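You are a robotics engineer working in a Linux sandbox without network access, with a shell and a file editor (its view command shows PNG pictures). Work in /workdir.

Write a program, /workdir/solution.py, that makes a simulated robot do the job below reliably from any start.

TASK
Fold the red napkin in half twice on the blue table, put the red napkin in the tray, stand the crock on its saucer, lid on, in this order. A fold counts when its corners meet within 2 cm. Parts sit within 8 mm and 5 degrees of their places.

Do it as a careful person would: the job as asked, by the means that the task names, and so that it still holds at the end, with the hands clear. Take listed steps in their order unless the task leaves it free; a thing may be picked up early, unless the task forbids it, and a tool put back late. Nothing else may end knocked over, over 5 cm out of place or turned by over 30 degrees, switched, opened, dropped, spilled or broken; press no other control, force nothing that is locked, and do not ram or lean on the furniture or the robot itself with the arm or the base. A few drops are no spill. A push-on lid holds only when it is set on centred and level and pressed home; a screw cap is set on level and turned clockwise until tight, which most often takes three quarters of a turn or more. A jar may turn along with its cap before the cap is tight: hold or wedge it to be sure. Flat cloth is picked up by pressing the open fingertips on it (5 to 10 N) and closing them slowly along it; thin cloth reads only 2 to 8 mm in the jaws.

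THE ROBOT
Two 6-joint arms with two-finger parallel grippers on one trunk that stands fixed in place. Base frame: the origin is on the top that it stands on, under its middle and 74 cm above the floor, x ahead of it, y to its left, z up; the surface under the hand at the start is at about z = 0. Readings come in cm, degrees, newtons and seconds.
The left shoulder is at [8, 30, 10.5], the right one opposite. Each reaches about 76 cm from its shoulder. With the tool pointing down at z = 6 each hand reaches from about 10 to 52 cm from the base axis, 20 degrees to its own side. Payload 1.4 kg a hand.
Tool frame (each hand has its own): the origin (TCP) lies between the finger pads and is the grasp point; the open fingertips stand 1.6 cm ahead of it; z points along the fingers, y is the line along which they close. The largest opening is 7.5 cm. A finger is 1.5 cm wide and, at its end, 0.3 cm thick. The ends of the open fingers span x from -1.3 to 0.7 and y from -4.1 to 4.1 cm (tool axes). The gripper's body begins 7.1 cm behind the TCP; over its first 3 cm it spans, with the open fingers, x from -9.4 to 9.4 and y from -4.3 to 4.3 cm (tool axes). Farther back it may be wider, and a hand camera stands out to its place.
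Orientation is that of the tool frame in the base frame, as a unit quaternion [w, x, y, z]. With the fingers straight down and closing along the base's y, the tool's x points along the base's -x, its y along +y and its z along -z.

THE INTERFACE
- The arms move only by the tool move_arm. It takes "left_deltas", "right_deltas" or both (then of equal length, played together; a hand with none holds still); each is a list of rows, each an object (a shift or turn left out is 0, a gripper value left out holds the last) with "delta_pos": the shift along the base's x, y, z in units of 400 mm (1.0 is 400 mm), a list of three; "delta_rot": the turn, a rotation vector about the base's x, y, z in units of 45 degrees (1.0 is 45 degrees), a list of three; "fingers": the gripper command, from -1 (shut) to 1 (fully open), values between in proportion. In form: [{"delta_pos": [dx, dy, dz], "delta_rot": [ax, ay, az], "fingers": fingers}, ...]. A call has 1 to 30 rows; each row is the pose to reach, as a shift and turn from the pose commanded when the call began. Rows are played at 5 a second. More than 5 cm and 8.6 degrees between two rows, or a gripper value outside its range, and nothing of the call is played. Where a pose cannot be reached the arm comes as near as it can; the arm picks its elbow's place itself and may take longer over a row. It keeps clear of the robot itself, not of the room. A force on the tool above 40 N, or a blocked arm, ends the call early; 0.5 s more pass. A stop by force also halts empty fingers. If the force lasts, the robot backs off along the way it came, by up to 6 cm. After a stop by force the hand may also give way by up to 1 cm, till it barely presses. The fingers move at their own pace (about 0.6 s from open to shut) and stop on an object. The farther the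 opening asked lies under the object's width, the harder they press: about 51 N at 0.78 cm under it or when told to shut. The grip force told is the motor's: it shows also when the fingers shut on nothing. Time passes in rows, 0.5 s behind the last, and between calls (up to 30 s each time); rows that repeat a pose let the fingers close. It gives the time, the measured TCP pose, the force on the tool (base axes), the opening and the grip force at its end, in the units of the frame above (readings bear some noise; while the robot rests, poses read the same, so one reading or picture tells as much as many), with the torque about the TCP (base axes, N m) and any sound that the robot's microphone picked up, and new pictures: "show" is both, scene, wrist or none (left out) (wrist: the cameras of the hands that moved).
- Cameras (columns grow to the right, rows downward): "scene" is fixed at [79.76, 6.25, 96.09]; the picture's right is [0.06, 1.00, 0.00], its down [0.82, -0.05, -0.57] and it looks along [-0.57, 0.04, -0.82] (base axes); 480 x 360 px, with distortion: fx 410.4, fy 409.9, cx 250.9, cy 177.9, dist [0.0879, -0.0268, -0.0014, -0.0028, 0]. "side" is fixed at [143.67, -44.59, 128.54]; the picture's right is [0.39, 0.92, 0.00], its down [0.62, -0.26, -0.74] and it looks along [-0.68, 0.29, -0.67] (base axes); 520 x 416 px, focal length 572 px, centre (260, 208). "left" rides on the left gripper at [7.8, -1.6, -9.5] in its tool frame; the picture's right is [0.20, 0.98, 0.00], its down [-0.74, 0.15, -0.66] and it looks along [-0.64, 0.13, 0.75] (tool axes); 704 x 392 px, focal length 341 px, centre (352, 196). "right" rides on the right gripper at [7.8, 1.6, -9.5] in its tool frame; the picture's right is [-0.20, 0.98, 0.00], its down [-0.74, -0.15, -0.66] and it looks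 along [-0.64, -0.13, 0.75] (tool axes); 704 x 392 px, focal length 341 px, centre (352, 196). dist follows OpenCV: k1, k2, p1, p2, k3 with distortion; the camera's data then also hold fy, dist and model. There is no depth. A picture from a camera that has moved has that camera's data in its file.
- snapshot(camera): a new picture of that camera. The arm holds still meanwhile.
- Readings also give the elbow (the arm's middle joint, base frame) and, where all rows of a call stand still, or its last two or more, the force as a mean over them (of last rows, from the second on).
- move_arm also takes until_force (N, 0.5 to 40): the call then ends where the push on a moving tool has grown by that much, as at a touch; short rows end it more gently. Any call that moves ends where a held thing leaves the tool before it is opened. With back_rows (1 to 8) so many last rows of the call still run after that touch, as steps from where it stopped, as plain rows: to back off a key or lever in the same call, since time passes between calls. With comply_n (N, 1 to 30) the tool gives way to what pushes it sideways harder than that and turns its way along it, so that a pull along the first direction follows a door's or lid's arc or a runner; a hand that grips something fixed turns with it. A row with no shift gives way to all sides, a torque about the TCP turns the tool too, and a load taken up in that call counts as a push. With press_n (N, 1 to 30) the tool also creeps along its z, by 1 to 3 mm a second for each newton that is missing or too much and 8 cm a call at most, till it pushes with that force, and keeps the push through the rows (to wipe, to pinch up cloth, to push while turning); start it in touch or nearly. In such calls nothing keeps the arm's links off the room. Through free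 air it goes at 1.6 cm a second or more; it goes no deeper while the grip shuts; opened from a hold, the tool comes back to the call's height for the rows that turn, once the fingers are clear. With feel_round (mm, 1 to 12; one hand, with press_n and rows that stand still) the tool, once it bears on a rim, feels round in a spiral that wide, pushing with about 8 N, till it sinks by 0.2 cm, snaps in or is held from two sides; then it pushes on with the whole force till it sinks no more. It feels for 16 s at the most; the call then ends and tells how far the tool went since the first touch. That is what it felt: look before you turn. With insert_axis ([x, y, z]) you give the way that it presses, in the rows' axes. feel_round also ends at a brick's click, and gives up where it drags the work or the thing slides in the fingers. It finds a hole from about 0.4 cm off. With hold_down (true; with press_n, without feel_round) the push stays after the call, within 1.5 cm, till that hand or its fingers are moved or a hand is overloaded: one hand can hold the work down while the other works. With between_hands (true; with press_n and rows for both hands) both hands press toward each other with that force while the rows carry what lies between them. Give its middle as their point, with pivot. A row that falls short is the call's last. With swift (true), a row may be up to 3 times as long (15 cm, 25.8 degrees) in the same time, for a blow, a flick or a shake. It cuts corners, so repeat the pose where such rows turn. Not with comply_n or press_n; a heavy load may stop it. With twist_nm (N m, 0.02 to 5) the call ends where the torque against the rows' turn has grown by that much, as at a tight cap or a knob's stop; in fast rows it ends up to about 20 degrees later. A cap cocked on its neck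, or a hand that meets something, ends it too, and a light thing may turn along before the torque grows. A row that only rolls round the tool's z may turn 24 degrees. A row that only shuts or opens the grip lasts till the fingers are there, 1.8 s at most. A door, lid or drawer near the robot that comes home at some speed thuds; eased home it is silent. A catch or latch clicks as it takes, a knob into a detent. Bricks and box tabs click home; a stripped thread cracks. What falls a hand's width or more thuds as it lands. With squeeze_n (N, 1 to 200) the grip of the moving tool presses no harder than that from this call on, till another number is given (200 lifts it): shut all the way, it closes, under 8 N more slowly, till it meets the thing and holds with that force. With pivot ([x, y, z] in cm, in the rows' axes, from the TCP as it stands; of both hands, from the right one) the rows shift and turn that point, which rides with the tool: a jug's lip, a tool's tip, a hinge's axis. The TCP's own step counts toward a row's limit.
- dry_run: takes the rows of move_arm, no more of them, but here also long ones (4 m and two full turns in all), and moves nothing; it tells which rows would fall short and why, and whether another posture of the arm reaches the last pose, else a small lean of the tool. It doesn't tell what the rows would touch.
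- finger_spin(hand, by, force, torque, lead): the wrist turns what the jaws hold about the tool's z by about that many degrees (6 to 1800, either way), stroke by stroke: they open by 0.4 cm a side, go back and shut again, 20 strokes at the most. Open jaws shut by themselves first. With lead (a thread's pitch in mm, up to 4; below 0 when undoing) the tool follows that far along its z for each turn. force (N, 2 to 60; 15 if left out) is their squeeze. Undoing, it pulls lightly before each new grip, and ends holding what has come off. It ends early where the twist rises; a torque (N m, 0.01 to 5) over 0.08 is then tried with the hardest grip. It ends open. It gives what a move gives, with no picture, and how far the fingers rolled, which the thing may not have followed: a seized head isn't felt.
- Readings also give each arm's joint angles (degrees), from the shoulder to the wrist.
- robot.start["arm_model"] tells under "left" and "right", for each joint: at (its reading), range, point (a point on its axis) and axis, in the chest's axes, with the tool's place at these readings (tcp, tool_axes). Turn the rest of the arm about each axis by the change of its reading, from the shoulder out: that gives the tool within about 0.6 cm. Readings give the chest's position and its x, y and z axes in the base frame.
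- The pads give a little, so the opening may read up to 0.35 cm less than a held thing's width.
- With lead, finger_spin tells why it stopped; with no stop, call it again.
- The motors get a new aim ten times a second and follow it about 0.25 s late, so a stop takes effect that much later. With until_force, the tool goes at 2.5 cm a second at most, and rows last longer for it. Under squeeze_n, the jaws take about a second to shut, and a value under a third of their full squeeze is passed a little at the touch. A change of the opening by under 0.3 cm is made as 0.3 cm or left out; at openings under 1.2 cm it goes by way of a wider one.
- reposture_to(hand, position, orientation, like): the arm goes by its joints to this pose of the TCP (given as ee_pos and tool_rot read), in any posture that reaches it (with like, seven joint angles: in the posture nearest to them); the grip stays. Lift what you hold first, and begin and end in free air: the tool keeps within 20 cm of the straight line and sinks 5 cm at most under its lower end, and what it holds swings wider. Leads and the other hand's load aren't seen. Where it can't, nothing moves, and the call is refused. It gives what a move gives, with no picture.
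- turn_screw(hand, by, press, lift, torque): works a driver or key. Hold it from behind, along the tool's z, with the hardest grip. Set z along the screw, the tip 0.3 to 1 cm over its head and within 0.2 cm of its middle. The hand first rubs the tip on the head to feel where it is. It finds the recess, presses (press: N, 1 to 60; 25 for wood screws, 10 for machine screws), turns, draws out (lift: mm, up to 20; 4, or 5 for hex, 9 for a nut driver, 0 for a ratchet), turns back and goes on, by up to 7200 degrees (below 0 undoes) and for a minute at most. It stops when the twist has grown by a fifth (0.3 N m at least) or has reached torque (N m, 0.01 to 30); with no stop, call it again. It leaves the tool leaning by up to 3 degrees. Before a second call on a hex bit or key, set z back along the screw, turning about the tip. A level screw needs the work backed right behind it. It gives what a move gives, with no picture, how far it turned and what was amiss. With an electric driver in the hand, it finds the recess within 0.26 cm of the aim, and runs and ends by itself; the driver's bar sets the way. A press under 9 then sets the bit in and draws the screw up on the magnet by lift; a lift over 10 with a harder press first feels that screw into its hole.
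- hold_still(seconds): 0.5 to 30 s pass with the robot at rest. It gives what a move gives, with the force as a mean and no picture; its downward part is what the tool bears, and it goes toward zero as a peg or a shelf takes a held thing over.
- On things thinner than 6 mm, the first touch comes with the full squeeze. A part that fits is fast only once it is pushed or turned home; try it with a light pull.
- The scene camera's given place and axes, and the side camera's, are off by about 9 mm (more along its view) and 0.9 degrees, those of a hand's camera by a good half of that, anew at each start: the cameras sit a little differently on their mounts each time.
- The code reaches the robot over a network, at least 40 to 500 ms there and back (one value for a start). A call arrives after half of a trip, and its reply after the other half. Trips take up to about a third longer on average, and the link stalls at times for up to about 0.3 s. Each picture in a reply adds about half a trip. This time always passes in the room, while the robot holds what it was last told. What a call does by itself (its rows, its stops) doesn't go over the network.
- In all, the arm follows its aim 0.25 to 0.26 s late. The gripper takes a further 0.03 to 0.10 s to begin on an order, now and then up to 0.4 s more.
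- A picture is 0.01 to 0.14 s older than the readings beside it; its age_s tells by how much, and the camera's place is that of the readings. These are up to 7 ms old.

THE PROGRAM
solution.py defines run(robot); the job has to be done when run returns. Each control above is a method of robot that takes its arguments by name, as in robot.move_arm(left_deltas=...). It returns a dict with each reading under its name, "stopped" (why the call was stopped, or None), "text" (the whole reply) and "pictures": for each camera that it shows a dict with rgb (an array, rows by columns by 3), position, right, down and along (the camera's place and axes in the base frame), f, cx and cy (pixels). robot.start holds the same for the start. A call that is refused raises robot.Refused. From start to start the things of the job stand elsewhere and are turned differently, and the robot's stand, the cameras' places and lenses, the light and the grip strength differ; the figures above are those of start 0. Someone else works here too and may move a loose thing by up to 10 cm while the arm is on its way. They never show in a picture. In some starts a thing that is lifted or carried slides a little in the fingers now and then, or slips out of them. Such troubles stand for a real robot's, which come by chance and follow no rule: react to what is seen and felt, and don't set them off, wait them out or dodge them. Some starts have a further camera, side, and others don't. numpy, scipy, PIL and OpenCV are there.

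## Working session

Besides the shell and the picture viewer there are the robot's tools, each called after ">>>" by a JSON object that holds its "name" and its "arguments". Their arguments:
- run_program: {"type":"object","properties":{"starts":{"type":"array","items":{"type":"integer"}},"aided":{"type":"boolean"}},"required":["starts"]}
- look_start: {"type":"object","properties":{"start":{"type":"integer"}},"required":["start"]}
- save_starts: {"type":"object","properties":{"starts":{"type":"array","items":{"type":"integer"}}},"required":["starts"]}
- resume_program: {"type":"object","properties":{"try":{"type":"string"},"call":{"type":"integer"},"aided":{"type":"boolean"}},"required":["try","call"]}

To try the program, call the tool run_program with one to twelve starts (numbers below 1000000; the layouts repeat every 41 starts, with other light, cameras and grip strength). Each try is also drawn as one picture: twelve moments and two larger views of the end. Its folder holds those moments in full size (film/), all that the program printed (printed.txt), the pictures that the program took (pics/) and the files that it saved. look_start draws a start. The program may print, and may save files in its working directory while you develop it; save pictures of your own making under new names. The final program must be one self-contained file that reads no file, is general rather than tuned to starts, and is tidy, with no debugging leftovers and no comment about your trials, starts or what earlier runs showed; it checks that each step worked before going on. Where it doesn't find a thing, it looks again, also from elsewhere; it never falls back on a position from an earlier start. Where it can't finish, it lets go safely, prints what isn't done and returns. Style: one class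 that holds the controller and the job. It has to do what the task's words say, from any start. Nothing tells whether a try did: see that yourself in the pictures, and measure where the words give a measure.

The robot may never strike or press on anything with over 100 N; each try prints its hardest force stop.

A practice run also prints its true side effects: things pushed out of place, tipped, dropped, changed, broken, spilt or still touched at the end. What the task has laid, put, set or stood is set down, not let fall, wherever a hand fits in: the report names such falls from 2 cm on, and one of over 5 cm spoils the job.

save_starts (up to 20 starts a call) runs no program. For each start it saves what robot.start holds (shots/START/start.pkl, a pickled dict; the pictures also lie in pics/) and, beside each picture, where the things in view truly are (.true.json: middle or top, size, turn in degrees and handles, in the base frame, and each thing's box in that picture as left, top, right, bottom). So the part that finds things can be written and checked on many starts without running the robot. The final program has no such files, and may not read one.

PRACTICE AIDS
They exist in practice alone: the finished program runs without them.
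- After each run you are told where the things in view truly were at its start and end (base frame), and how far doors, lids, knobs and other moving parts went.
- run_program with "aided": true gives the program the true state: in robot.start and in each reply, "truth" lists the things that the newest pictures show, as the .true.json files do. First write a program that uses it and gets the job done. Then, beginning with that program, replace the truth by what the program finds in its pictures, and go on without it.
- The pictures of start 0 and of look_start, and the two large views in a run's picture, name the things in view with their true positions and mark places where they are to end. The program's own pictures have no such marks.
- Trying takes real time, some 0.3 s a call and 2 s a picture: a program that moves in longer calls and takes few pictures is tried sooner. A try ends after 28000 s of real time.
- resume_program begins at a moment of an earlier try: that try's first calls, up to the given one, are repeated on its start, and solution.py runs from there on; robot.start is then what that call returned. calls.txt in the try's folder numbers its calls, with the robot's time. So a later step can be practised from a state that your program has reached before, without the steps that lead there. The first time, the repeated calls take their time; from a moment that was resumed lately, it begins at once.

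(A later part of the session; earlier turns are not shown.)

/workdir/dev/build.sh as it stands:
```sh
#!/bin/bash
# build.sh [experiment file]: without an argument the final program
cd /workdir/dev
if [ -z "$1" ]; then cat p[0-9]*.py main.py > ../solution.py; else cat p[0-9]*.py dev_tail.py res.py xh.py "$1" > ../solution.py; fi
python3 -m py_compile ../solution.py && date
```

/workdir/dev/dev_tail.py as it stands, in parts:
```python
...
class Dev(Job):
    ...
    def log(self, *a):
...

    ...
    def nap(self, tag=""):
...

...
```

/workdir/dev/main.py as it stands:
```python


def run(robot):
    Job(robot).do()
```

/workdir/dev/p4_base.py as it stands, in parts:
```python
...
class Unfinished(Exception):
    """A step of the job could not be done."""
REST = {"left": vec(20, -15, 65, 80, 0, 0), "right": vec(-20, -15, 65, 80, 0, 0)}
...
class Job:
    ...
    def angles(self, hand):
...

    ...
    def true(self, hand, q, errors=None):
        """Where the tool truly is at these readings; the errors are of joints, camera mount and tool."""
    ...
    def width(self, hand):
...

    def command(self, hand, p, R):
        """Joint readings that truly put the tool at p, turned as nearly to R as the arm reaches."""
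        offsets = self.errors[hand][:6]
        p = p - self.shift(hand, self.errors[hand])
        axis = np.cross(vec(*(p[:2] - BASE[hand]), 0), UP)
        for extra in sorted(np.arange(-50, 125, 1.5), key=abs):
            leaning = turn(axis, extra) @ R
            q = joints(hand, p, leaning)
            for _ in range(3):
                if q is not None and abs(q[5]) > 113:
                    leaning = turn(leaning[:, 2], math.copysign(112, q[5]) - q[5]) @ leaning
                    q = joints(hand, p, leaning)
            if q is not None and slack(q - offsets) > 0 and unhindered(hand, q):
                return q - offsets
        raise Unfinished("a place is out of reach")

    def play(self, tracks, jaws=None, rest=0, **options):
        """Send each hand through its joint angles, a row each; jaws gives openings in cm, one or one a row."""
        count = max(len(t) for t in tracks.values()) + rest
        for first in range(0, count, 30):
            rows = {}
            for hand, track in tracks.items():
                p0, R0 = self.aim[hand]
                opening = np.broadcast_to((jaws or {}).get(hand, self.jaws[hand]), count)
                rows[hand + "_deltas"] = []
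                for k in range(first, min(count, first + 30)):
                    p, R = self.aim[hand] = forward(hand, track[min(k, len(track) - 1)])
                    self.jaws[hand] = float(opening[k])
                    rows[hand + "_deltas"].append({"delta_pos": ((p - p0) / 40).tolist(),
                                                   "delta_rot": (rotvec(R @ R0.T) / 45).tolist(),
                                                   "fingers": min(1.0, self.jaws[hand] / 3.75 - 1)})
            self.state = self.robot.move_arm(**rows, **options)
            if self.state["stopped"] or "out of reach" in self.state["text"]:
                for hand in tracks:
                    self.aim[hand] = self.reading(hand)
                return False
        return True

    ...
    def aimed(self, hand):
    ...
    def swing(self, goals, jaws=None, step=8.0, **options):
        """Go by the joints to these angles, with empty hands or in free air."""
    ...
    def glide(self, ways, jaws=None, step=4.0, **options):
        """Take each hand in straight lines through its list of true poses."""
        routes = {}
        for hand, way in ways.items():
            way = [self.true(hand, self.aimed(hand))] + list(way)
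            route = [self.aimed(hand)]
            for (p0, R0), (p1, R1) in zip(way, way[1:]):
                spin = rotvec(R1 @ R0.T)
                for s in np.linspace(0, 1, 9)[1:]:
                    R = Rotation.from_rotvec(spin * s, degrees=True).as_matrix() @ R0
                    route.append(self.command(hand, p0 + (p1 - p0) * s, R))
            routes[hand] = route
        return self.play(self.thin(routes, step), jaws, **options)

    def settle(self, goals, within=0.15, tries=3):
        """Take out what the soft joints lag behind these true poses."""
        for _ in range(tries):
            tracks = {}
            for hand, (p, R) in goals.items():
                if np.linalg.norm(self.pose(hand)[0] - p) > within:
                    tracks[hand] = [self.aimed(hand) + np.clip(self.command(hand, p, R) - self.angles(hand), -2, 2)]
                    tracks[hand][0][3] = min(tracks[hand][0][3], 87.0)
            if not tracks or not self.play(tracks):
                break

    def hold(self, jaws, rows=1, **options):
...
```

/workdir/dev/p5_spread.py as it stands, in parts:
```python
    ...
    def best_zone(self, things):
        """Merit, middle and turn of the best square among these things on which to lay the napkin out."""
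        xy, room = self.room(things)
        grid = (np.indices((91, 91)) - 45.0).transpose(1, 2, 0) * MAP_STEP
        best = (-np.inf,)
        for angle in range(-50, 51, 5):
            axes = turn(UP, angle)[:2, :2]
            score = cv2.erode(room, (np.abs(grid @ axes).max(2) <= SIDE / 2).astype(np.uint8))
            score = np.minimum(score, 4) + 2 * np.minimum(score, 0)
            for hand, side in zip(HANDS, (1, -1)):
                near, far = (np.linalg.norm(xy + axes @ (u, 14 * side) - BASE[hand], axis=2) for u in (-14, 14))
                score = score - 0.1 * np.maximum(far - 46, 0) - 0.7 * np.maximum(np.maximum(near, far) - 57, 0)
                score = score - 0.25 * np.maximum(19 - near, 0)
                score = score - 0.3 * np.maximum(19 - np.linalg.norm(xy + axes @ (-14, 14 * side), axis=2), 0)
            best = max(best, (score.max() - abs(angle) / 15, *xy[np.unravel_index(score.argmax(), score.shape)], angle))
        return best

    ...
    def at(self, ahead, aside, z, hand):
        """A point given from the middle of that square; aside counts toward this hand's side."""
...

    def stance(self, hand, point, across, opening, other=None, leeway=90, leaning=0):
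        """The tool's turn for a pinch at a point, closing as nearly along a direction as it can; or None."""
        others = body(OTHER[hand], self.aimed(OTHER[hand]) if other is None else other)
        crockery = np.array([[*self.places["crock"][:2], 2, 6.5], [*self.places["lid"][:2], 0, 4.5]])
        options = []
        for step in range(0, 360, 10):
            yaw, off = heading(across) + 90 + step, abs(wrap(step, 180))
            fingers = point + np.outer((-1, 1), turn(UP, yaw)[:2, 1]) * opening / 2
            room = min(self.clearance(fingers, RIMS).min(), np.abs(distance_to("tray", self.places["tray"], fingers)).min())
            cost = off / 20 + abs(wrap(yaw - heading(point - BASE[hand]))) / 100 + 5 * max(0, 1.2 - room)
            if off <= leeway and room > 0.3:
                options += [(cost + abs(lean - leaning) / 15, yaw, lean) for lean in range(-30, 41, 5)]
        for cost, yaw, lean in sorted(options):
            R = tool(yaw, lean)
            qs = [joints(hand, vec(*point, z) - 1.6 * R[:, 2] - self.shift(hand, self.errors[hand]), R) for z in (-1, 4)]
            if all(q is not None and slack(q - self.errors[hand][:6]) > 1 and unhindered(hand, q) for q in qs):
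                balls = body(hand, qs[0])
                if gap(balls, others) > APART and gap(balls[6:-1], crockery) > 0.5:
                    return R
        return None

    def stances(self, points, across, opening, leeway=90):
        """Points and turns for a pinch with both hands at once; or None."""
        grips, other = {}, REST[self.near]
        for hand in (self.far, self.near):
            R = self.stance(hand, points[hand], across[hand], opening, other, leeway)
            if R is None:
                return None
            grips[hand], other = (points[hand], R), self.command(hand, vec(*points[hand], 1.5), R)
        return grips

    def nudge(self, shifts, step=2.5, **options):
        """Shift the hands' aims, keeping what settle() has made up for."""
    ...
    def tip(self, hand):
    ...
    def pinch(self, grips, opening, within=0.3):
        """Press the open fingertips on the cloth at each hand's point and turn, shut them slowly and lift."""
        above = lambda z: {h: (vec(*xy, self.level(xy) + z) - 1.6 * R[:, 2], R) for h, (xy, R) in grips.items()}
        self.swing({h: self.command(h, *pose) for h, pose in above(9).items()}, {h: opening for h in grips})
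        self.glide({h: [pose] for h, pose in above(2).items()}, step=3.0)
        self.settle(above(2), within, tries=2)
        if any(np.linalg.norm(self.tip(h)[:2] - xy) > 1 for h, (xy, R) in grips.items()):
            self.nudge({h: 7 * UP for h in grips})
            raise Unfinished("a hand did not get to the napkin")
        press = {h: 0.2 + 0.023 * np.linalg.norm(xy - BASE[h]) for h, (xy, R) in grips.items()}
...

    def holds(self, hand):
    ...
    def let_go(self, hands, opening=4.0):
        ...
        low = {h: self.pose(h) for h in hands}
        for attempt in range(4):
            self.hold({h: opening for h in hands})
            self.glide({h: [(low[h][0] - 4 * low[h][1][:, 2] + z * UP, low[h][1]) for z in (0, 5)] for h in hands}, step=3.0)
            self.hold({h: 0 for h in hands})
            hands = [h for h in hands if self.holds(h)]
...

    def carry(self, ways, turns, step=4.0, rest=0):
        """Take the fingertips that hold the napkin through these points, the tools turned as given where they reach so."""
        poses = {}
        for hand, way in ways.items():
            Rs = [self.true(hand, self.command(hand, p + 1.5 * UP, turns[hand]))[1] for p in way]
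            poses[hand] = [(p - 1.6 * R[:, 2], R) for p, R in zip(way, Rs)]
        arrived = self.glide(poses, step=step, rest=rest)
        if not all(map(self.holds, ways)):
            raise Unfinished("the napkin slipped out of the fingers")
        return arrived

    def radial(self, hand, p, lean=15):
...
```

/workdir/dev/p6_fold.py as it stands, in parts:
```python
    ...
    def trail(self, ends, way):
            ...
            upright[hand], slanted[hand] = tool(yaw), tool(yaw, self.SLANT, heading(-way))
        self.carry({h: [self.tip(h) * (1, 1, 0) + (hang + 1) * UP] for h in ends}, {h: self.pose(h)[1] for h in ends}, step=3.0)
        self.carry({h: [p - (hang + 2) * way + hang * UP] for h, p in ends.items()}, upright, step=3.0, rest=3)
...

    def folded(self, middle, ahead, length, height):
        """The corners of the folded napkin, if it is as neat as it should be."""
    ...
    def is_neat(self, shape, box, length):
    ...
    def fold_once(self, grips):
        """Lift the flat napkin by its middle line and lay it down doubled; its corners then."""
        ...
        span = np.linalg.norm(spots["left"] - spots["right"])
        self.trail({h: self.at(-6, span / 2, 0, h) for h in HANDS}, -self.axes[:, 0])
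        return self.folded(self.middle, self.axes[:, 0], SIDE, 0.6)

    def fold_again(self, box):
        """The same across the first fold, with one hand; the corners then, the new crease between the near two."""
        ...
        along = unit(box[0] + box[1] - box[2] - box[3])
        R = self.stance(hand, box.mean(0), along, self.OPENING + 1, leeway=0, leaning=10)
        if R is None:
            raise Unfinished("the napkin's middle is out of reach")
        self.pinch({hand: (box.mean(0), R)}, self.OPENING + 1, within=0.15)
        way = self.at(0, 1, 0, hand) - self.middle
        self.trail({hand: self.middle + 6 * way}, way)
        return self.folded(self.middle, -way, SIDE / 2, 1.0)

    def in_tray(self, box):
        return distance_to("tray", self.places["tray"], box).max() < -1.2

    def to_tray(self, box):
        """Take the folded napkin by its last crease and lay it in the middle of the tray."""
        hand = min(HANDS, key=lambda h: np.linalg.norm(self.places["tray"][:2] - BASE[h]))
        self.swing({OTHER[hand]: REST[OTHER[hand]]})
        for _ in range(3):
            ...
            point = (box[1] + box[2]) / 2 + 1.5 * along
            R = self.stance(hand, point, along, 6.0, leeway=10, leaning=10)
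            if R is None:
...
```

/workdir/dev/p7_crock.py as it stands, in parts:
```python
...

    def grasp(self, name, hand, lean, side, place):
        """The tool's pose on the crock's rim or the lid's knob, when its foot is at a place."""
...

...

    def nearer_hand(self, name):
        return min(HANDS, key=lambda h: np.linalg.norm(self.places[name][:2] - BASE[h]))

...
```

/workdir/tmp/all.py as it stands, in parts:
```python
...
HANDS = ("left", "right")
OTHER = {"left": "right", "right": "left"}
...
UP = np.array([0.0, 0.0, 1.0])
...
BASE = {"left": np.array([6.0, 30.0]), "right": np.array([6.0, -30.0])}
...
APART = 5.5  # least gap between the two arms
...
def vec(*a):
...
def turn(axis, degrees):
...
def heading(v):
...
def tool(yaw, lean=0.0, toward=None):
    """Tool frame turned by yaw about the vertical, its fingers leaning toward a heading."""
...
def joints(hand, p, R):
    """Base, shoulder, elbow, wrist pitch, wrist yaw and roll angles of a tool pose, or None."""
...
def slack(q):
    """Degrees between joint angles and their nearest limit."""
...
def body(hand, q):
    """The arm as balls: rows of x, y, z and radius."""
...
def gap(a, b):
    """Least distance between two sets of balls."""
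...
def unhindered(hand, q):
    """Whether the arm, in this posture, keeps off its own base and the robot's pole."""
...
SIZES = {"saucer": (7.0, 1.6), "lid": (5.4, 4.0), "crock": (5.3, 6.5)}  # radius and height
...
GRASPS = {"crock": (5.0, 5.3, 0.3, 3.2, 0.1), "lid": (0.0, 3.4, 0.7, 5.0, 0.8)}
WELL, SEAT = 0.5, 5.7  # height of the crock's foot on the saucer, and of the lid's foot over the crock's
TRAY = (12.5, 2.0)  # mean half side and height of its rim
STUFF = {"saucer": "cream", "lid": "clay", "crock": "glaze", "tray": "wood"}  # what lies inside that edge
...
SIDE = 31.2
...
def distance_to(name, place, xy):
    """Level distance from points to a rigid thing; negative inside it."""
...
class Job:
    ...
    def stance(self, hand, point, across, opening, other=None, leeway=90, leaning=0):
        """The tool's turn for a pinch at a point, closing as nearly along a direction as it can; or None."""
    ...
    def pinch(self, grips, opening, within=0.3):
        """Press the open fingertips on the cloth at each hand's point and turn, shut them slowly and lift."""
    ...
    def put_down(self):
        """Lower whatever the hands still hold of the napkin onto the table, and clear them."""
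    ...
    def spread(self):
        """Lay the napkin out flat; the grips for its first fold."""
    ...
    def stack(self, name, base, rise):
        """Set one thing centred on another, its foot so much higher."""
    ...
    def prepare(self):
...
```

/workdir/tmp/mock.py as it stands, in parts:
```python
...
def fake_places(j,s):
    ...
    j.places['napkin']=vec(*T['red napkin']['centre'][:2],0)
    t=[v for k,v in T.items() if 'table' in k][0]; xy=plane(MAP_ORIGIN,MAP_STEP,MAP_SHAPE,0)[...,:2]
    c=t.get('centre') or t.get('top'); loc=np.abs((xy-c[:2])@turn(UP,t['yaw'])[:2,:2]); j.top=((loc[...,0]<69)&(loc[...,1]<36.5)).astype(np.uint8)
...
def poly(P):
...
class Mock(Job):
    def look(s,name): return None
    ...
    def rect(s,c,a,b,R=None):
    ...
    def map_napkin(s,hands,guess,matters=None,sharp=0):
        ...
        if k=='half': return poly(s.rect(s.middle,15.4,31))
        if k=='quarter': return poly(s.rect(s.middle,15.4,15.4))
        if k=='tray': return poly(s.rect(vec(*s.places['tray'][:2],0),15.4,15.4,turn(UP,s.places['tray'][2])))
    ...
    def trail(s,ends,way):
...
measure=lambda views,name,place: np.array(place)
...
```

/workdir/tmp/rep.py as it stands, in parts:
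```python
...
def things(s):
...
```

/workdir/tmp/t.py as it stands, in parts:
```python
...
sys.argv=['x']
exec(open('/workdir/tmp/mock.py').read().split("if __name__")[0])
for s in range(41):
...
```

```bash
cd /workdir; python3 - <<'EOF'
def edit(p, pairs):
    s=open(p).read()
    for a,b in pairs:
        assert s.count(a)==1,(p,a,s.count(a))
        s=s.replace(a,b)
    open(p,'w').write(s)
open('/workdir/tmp/ed.py','w').write('''def edit(p, pairs):
    p='/workdir/'+p; s=open(p).read()
    for a,b in pairs:
        assert s.count(a)==1,(p,a,s.count(a))
        s=s.replace(a,b)
    open(p,'w').write(s)
def between(p,a,b,new):
    p='/workdir/'+p; s=open(p).read(); i=s.index(a); k=s.index(b,i) if b else len(s)
    open(p,'w').write(s[:i]+new+s[k:])
''')
exec(open('/workdir/tmp/ed.py').read())
between('dev/p4_base.py','    def command(self','    def play(','''    def posture(self, hand, p, R):
        """Joint readings that truly put the tool at p, turned as nearly to R as the arm reaches; or None."""
        offsets = self.errors[hand][:6]
        p = p - self.shift(hand, self.errors[hand])
        axis = np.cross(vec(*(p[:2] - BASE[hand]), 0), UP)
        for extra in sorted(np.arange(-70, 125, 1.5), key=abs):
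            leaning = turn(axis, extra) @ R
            q = joints(hand, p, leaning)
            for _ in range(3):
                if q is not None and abs(q[5]) > 113:
                    leaning = turn(leaning[:, 2], math.copysign(112, q[5]) - q[5]) @ leaning
                    q = joints(hand, p, leaning)
            if q is not None and slack(q - offsets) > 0 and unhindered(hand, q):
                return q - offsets
        return None

    def command(self, hand, p, R):
        q = self.posture(hand, p, R)
        if q is None:
            raise Unfinished("a place is out of reach")
        return q

    def exactly(self, hand, p, R, margin=1.0):
        """The arm's balls if it reaches this very pose, else None."""
        q = joints(hand, p - self.shift(hand, self.errors[hand]), R)
        if q is not None and slack(q - self.errors[hand][:6]) > margin and unhindered(hand, q):
            return body(hand, q)
        return None

    def leeway(self, poses):
        """The least shift along x that brings all of these (hand, place, turn) into reach."""
        for x in sorted(np.arange(-15, 15.1, 1.5), key=lambda x: abs(x - 0.1)):
            if all(self.posture(hand, p + (x, 0, 0), R) is not None for hand, p, R in poses):
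                return vec(x, 0, 0)
        raise Unfinished("a place is out of reach")

''')
edit('dev/p4_base.py',[('''                    route.append(self.command(hand, p0 + (p1 - p0) * s, R))
''','''                    q = self.posture(hand, p0 + (p1 - p0) * s, R)
                    route.append(route[-1] if q is None else q)
'''),
('''                if np.linalg.norm(self.pose(hand)[0] - p) > within:
                    tracks[hand] = [self.aimed(hand) + np.clip(self.command(hand, p, R) - self.angles(hand), -2, 2)]
''','''                q = self.posture(hand, p, R)
                if q is not None and np.linalg.norm(self.pose(hand)[0] - p) > within:
                    tracks[hand] = [self.aimed(hand) + np.clip(q - self.angles(hand), -2, 2)]
''')])
edit('dev/p5_spread.py',[
('''                score = score - 0.3 * np.maximum(19 - np.linalg.norm(xy + axes @ (-14, 14 * side), axis=2), 0)
''','''                arm = xy + axes @ (-14, 14 * side) - BASE[hand]
                along = np.clip(-(arm @ BASE[hand]) / (arm ** 2).sum(2).clip(1), 0, 1)
                score = score - 0.4 * np.maximum(17 - np.linalg.norm(BASE[hand] + along[..., None] * arm, axis=2), 0)
'''),
('other=None, leeway=90, leaning=0','other=None, askew=90, leaning=0'),
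('if off <= leeway and','if off <= askew and'),
('''            qs = [joints(hand, vec(*point, z) - 1.6 * R[:, 2] - self.shift(hand, self.errors[hand]), R) for z in (-1, 4)]
            if all(q is not None and slack(q - self.errors[hand][:6]) > 1 and unhindered(hand, q) for q in qs):
                balls = body(hand, qs[0])
                if gap(balls, others) > APART and gap(balls[6:-1], crockery) > 0.5:
                    return R
''','''            low, high = (self.exactly(hand, vec(*point, z) - 1.6 * R[:, 2], R) for z in (-1, 4))
            if low is not None and high is not None and gap(low, others) > APART and gap(low[6:-1], crockery) > 0.5:
                return R
'''),
('across, opening, leeway=90):','across, opening, askew=90):'),
('opening, other, leeway)','opening, other, askew)'),
('''        self.swing({h: self.command(h, *pose) for h, pose in above(9).items()}, {h: opening for h in grips})
''','''        self.swing({h: self.command(h, p + self.leeway([(h, p, R)]), R) for h, (p, R) in above(9).items()},
                   {h: opening for h in grips})
'''),
('''        for attempt in range(4):
            self.hold({h: opening for h in hands})
            self.glide({h: [(low[h][0] - 4 * low[h][1][:, 2] + z * UP, low[h][1]) for z in (0, 5)] for h in hands}, step=3.0)
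''','''        ways = {h: [(p - 4 * R[:, 2] + z * UP, R) for z in (0, 5)] for h, (p, R) in low.items()}
        for attempt in range(4):
            self.hold({h: opening for h in hands})
            self.glide({h: [(p + self.leeway([(h, p, R)]), R) for p, R in ways[h]] for h in hands}, step=3.0)
'''),
('''        poses = {}
        for hand, way in ways.items():
            Rs = [self.true(hand, self.command(hand, p + 1.5 * UP, turns[hand]))[1] for p in way]
            poses[hand] = [(p - 1.6 * R[:, 2], R) for p, R in zip(way, Rs)]
        arrived = self.glide(poses, step=step, rest=rest)
        if not all(map(self.holds, ways)):
            raise Unfinished("the napkin slipped out of the fingers")
        return arrived
''','''        poses = {h: [] for h in ways}
        for stop in zip(*ways.values()):
            shift = self.leeway([(h, p - 1.6 * turns[h][:, 2], turns[h]) for h, p in zip(ways, stop)])
            for hand, p in zip(ways, stop):
                R = self.true(hand, self.command(hand, p + shift - 1.6 * turns[hand][:, 2], turns[hand]))[1]
                poses[hand].append((p + shift - 1.6 * R[:, 2], R))
        self.glide(poses, step=step, rest=rest)
        if not all(map(self.holds, ways)):
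            raise Unfinished("the napkin slipped out of the fingers")
''')])
edit('dev/p6_fold.py',[
('''        self.carry({h: [self.tip(h) * (1, 1, 0)''','''        shift = self.leeway([(h, p + 3 * UP - 4 * slanted[h][:, 2], slanted[h]) for h, p in ends.items()])
        ends = {h: p + shift for h, p in ends.items()}
        self.carry({h: [self.tip(h) * (1, 1, 0)'''),
('self.at(-6, span / 2, 0, h)','self.at(-5, span / 2, 0, h)'),
('self.OPENING + 1, leeway=0,','self.OPENING + 1, askew=0,'),
('6.0, leeway=10,','6.0, askew=10,'),
('''        way = self.at(0, 1, 0, hand) - self.middle
        self.trail({hand: self.middle + 6 * way}, way)
        return self.folded(self.middle, -way, SIDE / 2, 1.0)
''','''        side = min(HANDS, key=lambda h: np.linalg.norm(self.at(0, 1, 0, h)[:2] - self.places["tray"][:2]))
        way = self.at(0, 1, 0, side) - self.middle
        middle = self.middle + (0 if side == hand else 5) * way
        self.trail({hand: middle + 6 * way}, way)
        return self.folded(middle, -way, SIDE / 2, 1.0)
'''),
('''        hand = min(HANDS, key=lambda h: np.linalg.norm(self.places["tray"][:2] - BASE[h]))
''','''        hand = self.nearer_hand("tray")
''')])
between('dev/p7_crock.py','    def grasp(','    def nearer_hand','''    def grasp(self, name, hand, side, lean, yaw, place):
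        """The tool's pose on the crock's rim or the lid's knob, when its foot is at a place."""
        aside, height, depth = GRASPS[name][:3]
        R = tool(heading(place[:2] - BASE[hand]) + yaw, lean)
        return place + height * UP + side * aside * R[:, 1] - depth * R[:, 2], R

    def way_over(self, name, hand, start, goal):
        """A way round the arm's base from above one place to above another, just high enough to pass the other things."""
        polar = [(np.linalg.norm(p[:2] - BASE[hand]), heading(p[:2] - BASE[hand])) for p in (start, goal)]
        count = 2 + int(np.linalg.norm(goal[:2] - start[:2]) / 2.5)
        way = np.array([vec(*BASE[hand], 0) + r * turn(UP, a)[:, 0] for r, a in np.linspace(*polar, count)])
        for other in STUFF:
            if other != name:
                top = self.places[other][2] + SIZES[other][1] if other in SIZES else TRAY[1]
                passing = distance_to(other, self.places[other], way[:, :2]) < SIZES[name][0] + 3.5
                way[:, 2] = np.maximum(way[:, 2], top * passing)
        return way + 1.8 * UP

    def plan_move(self, name, goal):
        """Hand, side of the rim, lean and first and last yaw with which a thing gets to a goal upright; or None."""
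        start = self.places[name]
        others = [[*self.places[n][:2], self.places[n][2] + z, r] for n, z, r in (("crock", 2, 6.5), ("lid", 0, 4.5))
                  if np.linalg.norm(self.places[n][:2] - start[:2]) > 3]

        def fits(yaw, place):
            balls = self.exactly(hand, *self.grasp(name, hand, side, lean, yaw, place), margin=2.5)
            return balls is not None and gap(balls, rested) > APART and (not others or gap(balls[6:-1], np.array(others)) > 0.3)
        for hand in sorted(HANDS, key=lambda h: max(np.linalg.norm(p[:2] - BASE[h]) for p in (start, goal))):
            rested, way = body(OTHER[hand], REST[OTHER[hand]]), self.way_over(name, hand, start, goal)
            for lean in (0, 5, 10, 15, 20, 25, 30, 35, 40, 45, -10, -20):
                options = []
                for side in (1, -1):
                    first, last = ([yaw for yaw in range(-100, 101, 20) if all(fits(yaw, p + z * UP) for z in (-1, 4))]
                                   for p in (start, goal))
                    options += [(abs(a - b) + abs(a) + abs(b), side, a, b) for a in first for b in last]
                for _, side, a, b in sorted(options)[:40]:
                    if all(map(fits, np.linspace(a, b, len(way)), way)):
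                        return hand, side, lean, a, b
        return None

    def move(self, name, goal):
        """Take the crock or the lid and set its foot down at a goal; False if it was missed or lost."""
        plan = self.plan_move(name, goal)
        if plan is None:
            raise Unfinished(f"the {name} cannot be reached")
        hand, side, lean, first, last = plan
        opening, thinnest = GRASPS[name][3:]
        pose = lambda place, yaw=first: self.grasp(name, hand, side, lean, yaw, place)
        held = lambda: self.holds(hand) and self.width(hand) > thinnest
        p, R = pose(self.places[name] + 8 * UP)
        self.swing({OTHER[hand]: REST[OTHER[hand]], hand: self.command(hand, p + self.leeway([(hand, p, R)]), R)},
                   {hand: opening}, rest=1)
        start = measure([self.look(hand)], name, self.places[name])
        if start is None or np.linalg.norm(start - self.places[name]) > 1.5:
            return False
        self.glide({hand: [pose(start + 3.5 * UP)]}, step=2.5)
        self.settle({hand: pose(start + 3.5 * UP)})
        if self.nudge({hand: -3.5 * UP}, step=1.0):
            self.settle({hand: pose(start)}, tries=2)
            self.hold({hand: 0}, 2)
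        placed = False
        if held():
            way = self.way_over(name, hand, start, goal)
            self.glide({hand: [pose(way[0])]}, step=1.5)
            self.settle({hand: pose(way[0])}, within=0.4, tries=2)
            sag = self.true(hand, self.aimed(hand))[0][2] - self.pose(hand)[0][2]
            poses = [pose(p + sag * UP, yaw) for p, yaw in zip(way, np.linspace(first, last, len(way)))]
            if held() and self.glide({hand: poses[1:]}, step=2.2) and held():
                self.set_down(name, hand, lambda place: pose(place, last), goal, way[-1][2])
                self.places[name], placed = np.array(goal), True
        self.hold({hand: opening})
        self.nudge({hand: 4 * UP})
        p, R = self.pose(hand)
        self.glide({hand: [(p + 5 * UP + self.leeway([(hand, p + 5 * UP, R)]), R)]})
        return placed

    def set_down(self, name, hand, pose, goal, height):
        """From above the goal: see how the thing sits in the fingers, centre it and lower it till it stands."""
        over = goal + 1.6 * UP
        self.nudge({hand: (over[2] - height) * UP}, step=1.0)
        self.settle({hand: pose(over)})
        seen = measure([self.look(hand)], name, over + self.pose(hand)[0] - pose(over)[0])
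        if seen is not None and np.linalg.norm(seen - over) < 2.5:
            self.settle({hand: (self.pose(hand)[0] + (over - seen) * (1, 1, 0), pose(over)[1])}, within=0.1)
        self.nudge({hand: -2.5 * UP}, step=0.4, rest=1)

''')
edit('tmp/mock.py',[('''t=[v for k,v in T.items() if 'table' in k][0];''','''t=([v for k,v in T.items() if 'table' in k]+[dict(top=[T['tray']['centre'][0]-18.5,T['tray']['centre'][1]-35],yaw=90)])[0];'''),
("err=''","err=''; room=0")])
EOF
cat > tmp/mockall.sh <<'EOF'
cd /workdir; (python3 tmp/mock.py $(seq 0 2 38) > tmp/ma.txt 2>&1 & sleep 1; python3 tmp/mock.py $(seq 1 2 39) > tmp/mb.txt 2>&1; wait); sort -n tmp/ma.txt tmp/mb.txt | sed 's/fold_once slant \[[23][0-9], [23][0-9]\];//; s/fold_again slant \[[23][0-9]\];//; s/to_tray slant \[[23][0-9]\];//; s/  */ /g; s/, /,/g' | cut -c1-230
EOF
bash tmp/mockall.sh
```

```text
0 [37.5 11.5] 0 l room 3.7 t 248 cpu 4 crock (right,-1,0,0,0); lid (right,-1,0,-60,-80);
1 [ 32.5 -27.5] 5 r room 3.6 t 180 cpu 3 UNFINISHED to_tray the folded napkin is out of reach to_tray < <module> lay_out gap 4.4; open_out self left; lay_again self left; 
2 [32.5 12. ] 0 l room 3.8 t 242 cpu 4 crock (right,-1,0,0,0); lid (right,-1,0,-60,-80);
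3 [33. 9.5] 0 l room 2.9 t 249 cpu 4 crock (right,-1,0,0,0); lid (right,-1,0,-80,-80);
4 [33. 9.] -5 l room 1.8 t 249 cpu 4 crock (right,-1,0,20,0); lid (right,-1,0,0,0);
5 [37. 13.5] 0 l room 4.1 t 246 cpu 4 crock (right,-1,0,-20,-20); lid (right,-1,10,0,0);
6 [31. 30.] -5 l room 3.5 t 281 cpu 10 lid (left,-1,15,-40,-40); lay_out gap 3.6; open_out self right; lay_again self right; crock (left,1,0,0,80); lid (left,-1,15,0,0);
7 [38.5 16.5] 0 l room 0.9 t 250 cpu 4 crock (right,-1,0,-40,-40); lid (right,-1,15,-40,-40);
8 [ 31.5 -27.5] 5 r room 3.6 t 179 cpu 3 UNFINISHED to_tray the folded napkin is out of reach to_tray < <module> lay_out gap 4.4; 
9 [37.5 0. ] 0 l room 4.0 t 245 cpu 4 crock (right,-1,0,0,0); lid (right,-1,10,-20,-20);
10 [ 33. -21.] 0 r room 3.4 t 251 cpu 4 fold_once self left; fold_once gap 4.4; crock (right,-1,0,-80,-80); lid (right,-1,0,-80,-80);
11 [38. 0.] 0 l room 3.5 t 243 cpu 4 crock (right,-1,0,0,0); lid (right,-1,0,-40,-100);
12 [38.5 12. ] 0 l room 0.1 t 250 cpu 4 crock (right,-1,0,0,0); lid (right,-1,10,-20,-20);
13 [38.5 13.5] 0 l room 2.8 t 252 cpu 4 crock (right,-1,0,-20,-20); lid (right,-1,20,40,0);
14 [32.5 21.5] 0 l room 3.8 t 285 cpu 7 lid (left,-1,0,0,0); fold_once self right; fold_once gap 3.9; crock (right,-1,0,0,0); lid (left,-1,25,-40,-20);
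15 [33.5 9. ] 0 l room 2.9 t 245 cpu 4 crock (right,-1,0,20,0); lid (right,-1,0,0,0);
16 [32. -1.] 0 r room 3.2 t 246 cpu 4 fold_again slant [16]; crock (right,-1,0,0,0); lid (right,-1,0,-80,-80);
17 [ 32.5 -15.5] 0 r room 3.9 t 306 cpu 8 crock (right,-1,0,-20,-20); crock (right,-1,20,20,-40); lid (left,-1,5,0,0);
18 [ 35. -18.5] 0 r room 0.6 t 253 cpu 7 crock (right,-1,0,0,0); lid (right,-1,0,0,0);
19 [30. 16.5] 0 l room 0.9 t 254 cpu 7 open_out self left; lay_again self left; fold_once slant [19,30]; crock (right,-1,0,0,0); lid (right,-1,0,-40,-60);
20 [29.5 29. ] -5 l room 1.6 t 248 cpu 7 lay_out self right; lay_out gap 3.2; open_out self right; lay_again self right; fold_again gap 3.5; crock (left,1,0,60,0); stack self left; lid (left,-1,0,20,100);
21 [32. 1.] 0 l room 1.2 t 243 cpu 3 crock (right,-1,0,0,0); lid (right,-1,0,-40,-40);
22 [33. 9.] 0 l room 3.3 t 245 cpu 3 crock (right,-1,0,0,0); lid (right,-1,0,-80,-100);
23 [35. 11.] 0 l room 1.4 t 245 cpu 4 crock (right,-1,0,0,0); lid (right,-1,0,-60,-60);
24 [ 32.5 -21.5] 0 r room 3.9 t 251 cpu 4 fold_once self left; fold_once gap 3.9; crock (right,-1,0,-60,-60); lid (right,-1,15,-40,-40);
25 [29. 7.] 0 l room 2.2 t 244 cpu 4 open_out self left; crock (right,-1,0,0,0); lid (right,-1,0,-40,-40);
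26 [37. 3.5] 0 l room 3.8 t 242 cpu 4 crock (right,-1,0,0,0); lid (right,-1,0,-80,-80);
27 [34. 9.5] 0 l room 2.4 t 246 cpu 3 crock (right,-1,0,0,0); lid (right,-1,0,-60,-80);
28 [35.5 1. ] 0 l room 4.0 t 242 cpu 4 crock (right,-1,0,0,-20); lid (right,-1,10,-40,-40);
29 [33.5 -9. ] 0 r room 2.8 t 276 cpu 4 crock (left,1,35,-20,-20); stack gap 3.5; lid (left,-1,0,-80,-80);
30 [36.5 0. ] 0 l room 4.0 t 242 cpu 4 crock (right,-1,0,-20,-20); lid (right,-1,10,-40,-40);
31 [ 33. -27.5] 5 r room 3.6 t 178 cpu 3 UNFINISHED to_tray the folded napkin is out of reach to_tray < <module> 
32 [ 39. -19.] 5 r room 0.7 t 287 cpu 4 crock (left,1,0,40,60); stack gap 3.6; lid (left,-1,15,-40,-40);
33 [34. 10.] 0 l room 2.4 t 253 cpu 4 crock (right,-1,0,0,-20); lid (right,-1,10,0,0);
34 [39.5 -4.5] 0 r room 1.9 t 244 cpu 4 crock (right,-1,0,0,0); lid (right,-1,0,-40,-40);
35 [ 32.5 -21.5] 0 r room 3.8 t 252 cpu 4 fold_once self left; fold_once gap 3.9; crock (right,-1,0,-20,-20); lid (right,-1,10,-40,-40);
36 [33.5 9. ] 0 l room 3.1 t 244 cpu 4 crock (right,-1,0,0,0); lid (right,-1,0,-80,-80);
37 [36.5 18. ] -5 l room 3.4 t 252 cpu 4 crock (right,-1,0,-40,-40); lid (right,-1,15,0,0);
38 [30. 33.5] 0 l room 3.6 t 252 cpu 7 lay_out self right; lay_out gap 4.3; fold_once self right; crock (right,-1,15,-20,-20); lid (left,-1,10,0,0); stack self left;
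39 [39. 5.] 0 l room 2.3 t 243 cpu 3 crock (right,-1,0,-40,-40); lid (right,-1,10,0,0);
```

```bash
cd /workdir; python3 - <<'EOF'
exec(open('/workdir/tmp/ed.py').read())
between('dev/p6_fold.py','        side = min(HANDS, key=lambda h: np.linalg.norm(self.at(0, 1','    def in_tray','''        side = self.axes[:, 1] * np.sign((self.places["tray"][:2] - self.middle[:2]) @ self.axes[:2, 1])
        taker = self.nearer_hand("tray")
        for way, aside in ((side, 0 if hand == taker else 5), (side, 7.5), (-self.axes[:, 0], 7.5), (self.axes[:, 0], 7.5)):
            middle = self.middle + aside * side
            if self.stance(taker, (middle + 4 * way)[:2], way, 6.0, REST[OTHER[taker]], askew=0) is not None:
                break
        self.pinch({hand: (box.mean(0), R)}, self.OPENING + 1, within=0.15)
        self.trail({hand: middle + 6 * way}, way)
        return self.folded(middle, -way, SIDE / 2, 1.0)

''')
edit('dev/p6_fold.py',[('''        self.pinch({hand: (box.mean(0), R)}, self.OPENING + 1, within=0.15)
        side =''','''        side =''')])
edit('tmp/mock.py',[("if k=='quarter': return poly(s.rect(s.middle,15.4,15.4))","if k=='quarter': return poly(s.rect(guess.mean(0),15.4,15.4))")])
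EOF
python3 tmp/mock.py 0 1 8 31 | cut -c1-300
cat > dev/x8.py <<'EOF'


def experiment(j):
    k = int(abs(j.truth["red napkin"]["centre"][0]) * 10) % 4
    j.OPENING, j.SLANT = (4.0, 5.5)[k % 2], (15, 35)[k // 2]
    j.log("variant", j.OPENING, j.SLANT, os.getcwd())
    j.is_neat = lambda *a: j.log("neat", Job.is_neat(j, *a)) or True
    flat = j.is_flat

    def is_flat(shape, box):
        if j.state["time"] > 400 and not flat(shape, box):
            raise Unfinished("time")
        return flat(shape, box)
    j.is_flat = is_flat
    j.prepare()

    def napkin():
        for _ in range(3):
            try:
                grips = j.spread()
                break
            except Unfinished as e:
                j.put_down()
                if "time" in str(e):
                    return
        j.to_tray(j.fold_again(j.fold_once(grips)))
    for step in (napkin, lambda: j.stack("crock", "saucer", WELL), lambda: j.stack("lid", "crock", SEAT)):
        try:
            step()
        except Exception:
            j.log(traceback.format_exc()[-700:])
            j.put_down()
    j.swing(REST)
    j.look("scene"); j.nap("final")
EOF
dev/build.sh x8.py
```

```text
0 [37.5 11.5] 0 l room 3.7 t 248 cpu 4  fold_once slant [31, 31]; fold_again slant [30]; to_tray slant [31]; crock (right, -1, 0, 0, 0); lid (right, -1, 0, -60, -80);
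1 [ 32.5 -27.5] 5 r room 3.6 t 259 cpu 4  lay_out gap 4.4; open_out self left; lay_again self left; fold_once slant [30, 31]; fold_again slant [30]; to_tray slant [31]; crock (right, -1, 25, -40, -40); lid (right, -1, 35, -40, -20);
8 [ 31.5 -27.5] 5 r room 3.6 t 257 cpu 4  lay_out gap 4.4; fold_once slant [30, 31]; fold_again slant [30]; to_tray slant [31]; crock (right, -1, 25, -20, -20); lid (right, -1, 15, 0, 0);
31 [ 33.  -27.5] 5 r room 3.6 t 255 cpu 4  fold_once slant [30, 31]; fold_again slant [30]; to_tray slant [31]; crock (right, -1, 0, -40, -40); lid (right, -1, 10, -20, -20);
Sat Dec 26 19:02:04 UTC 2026
```

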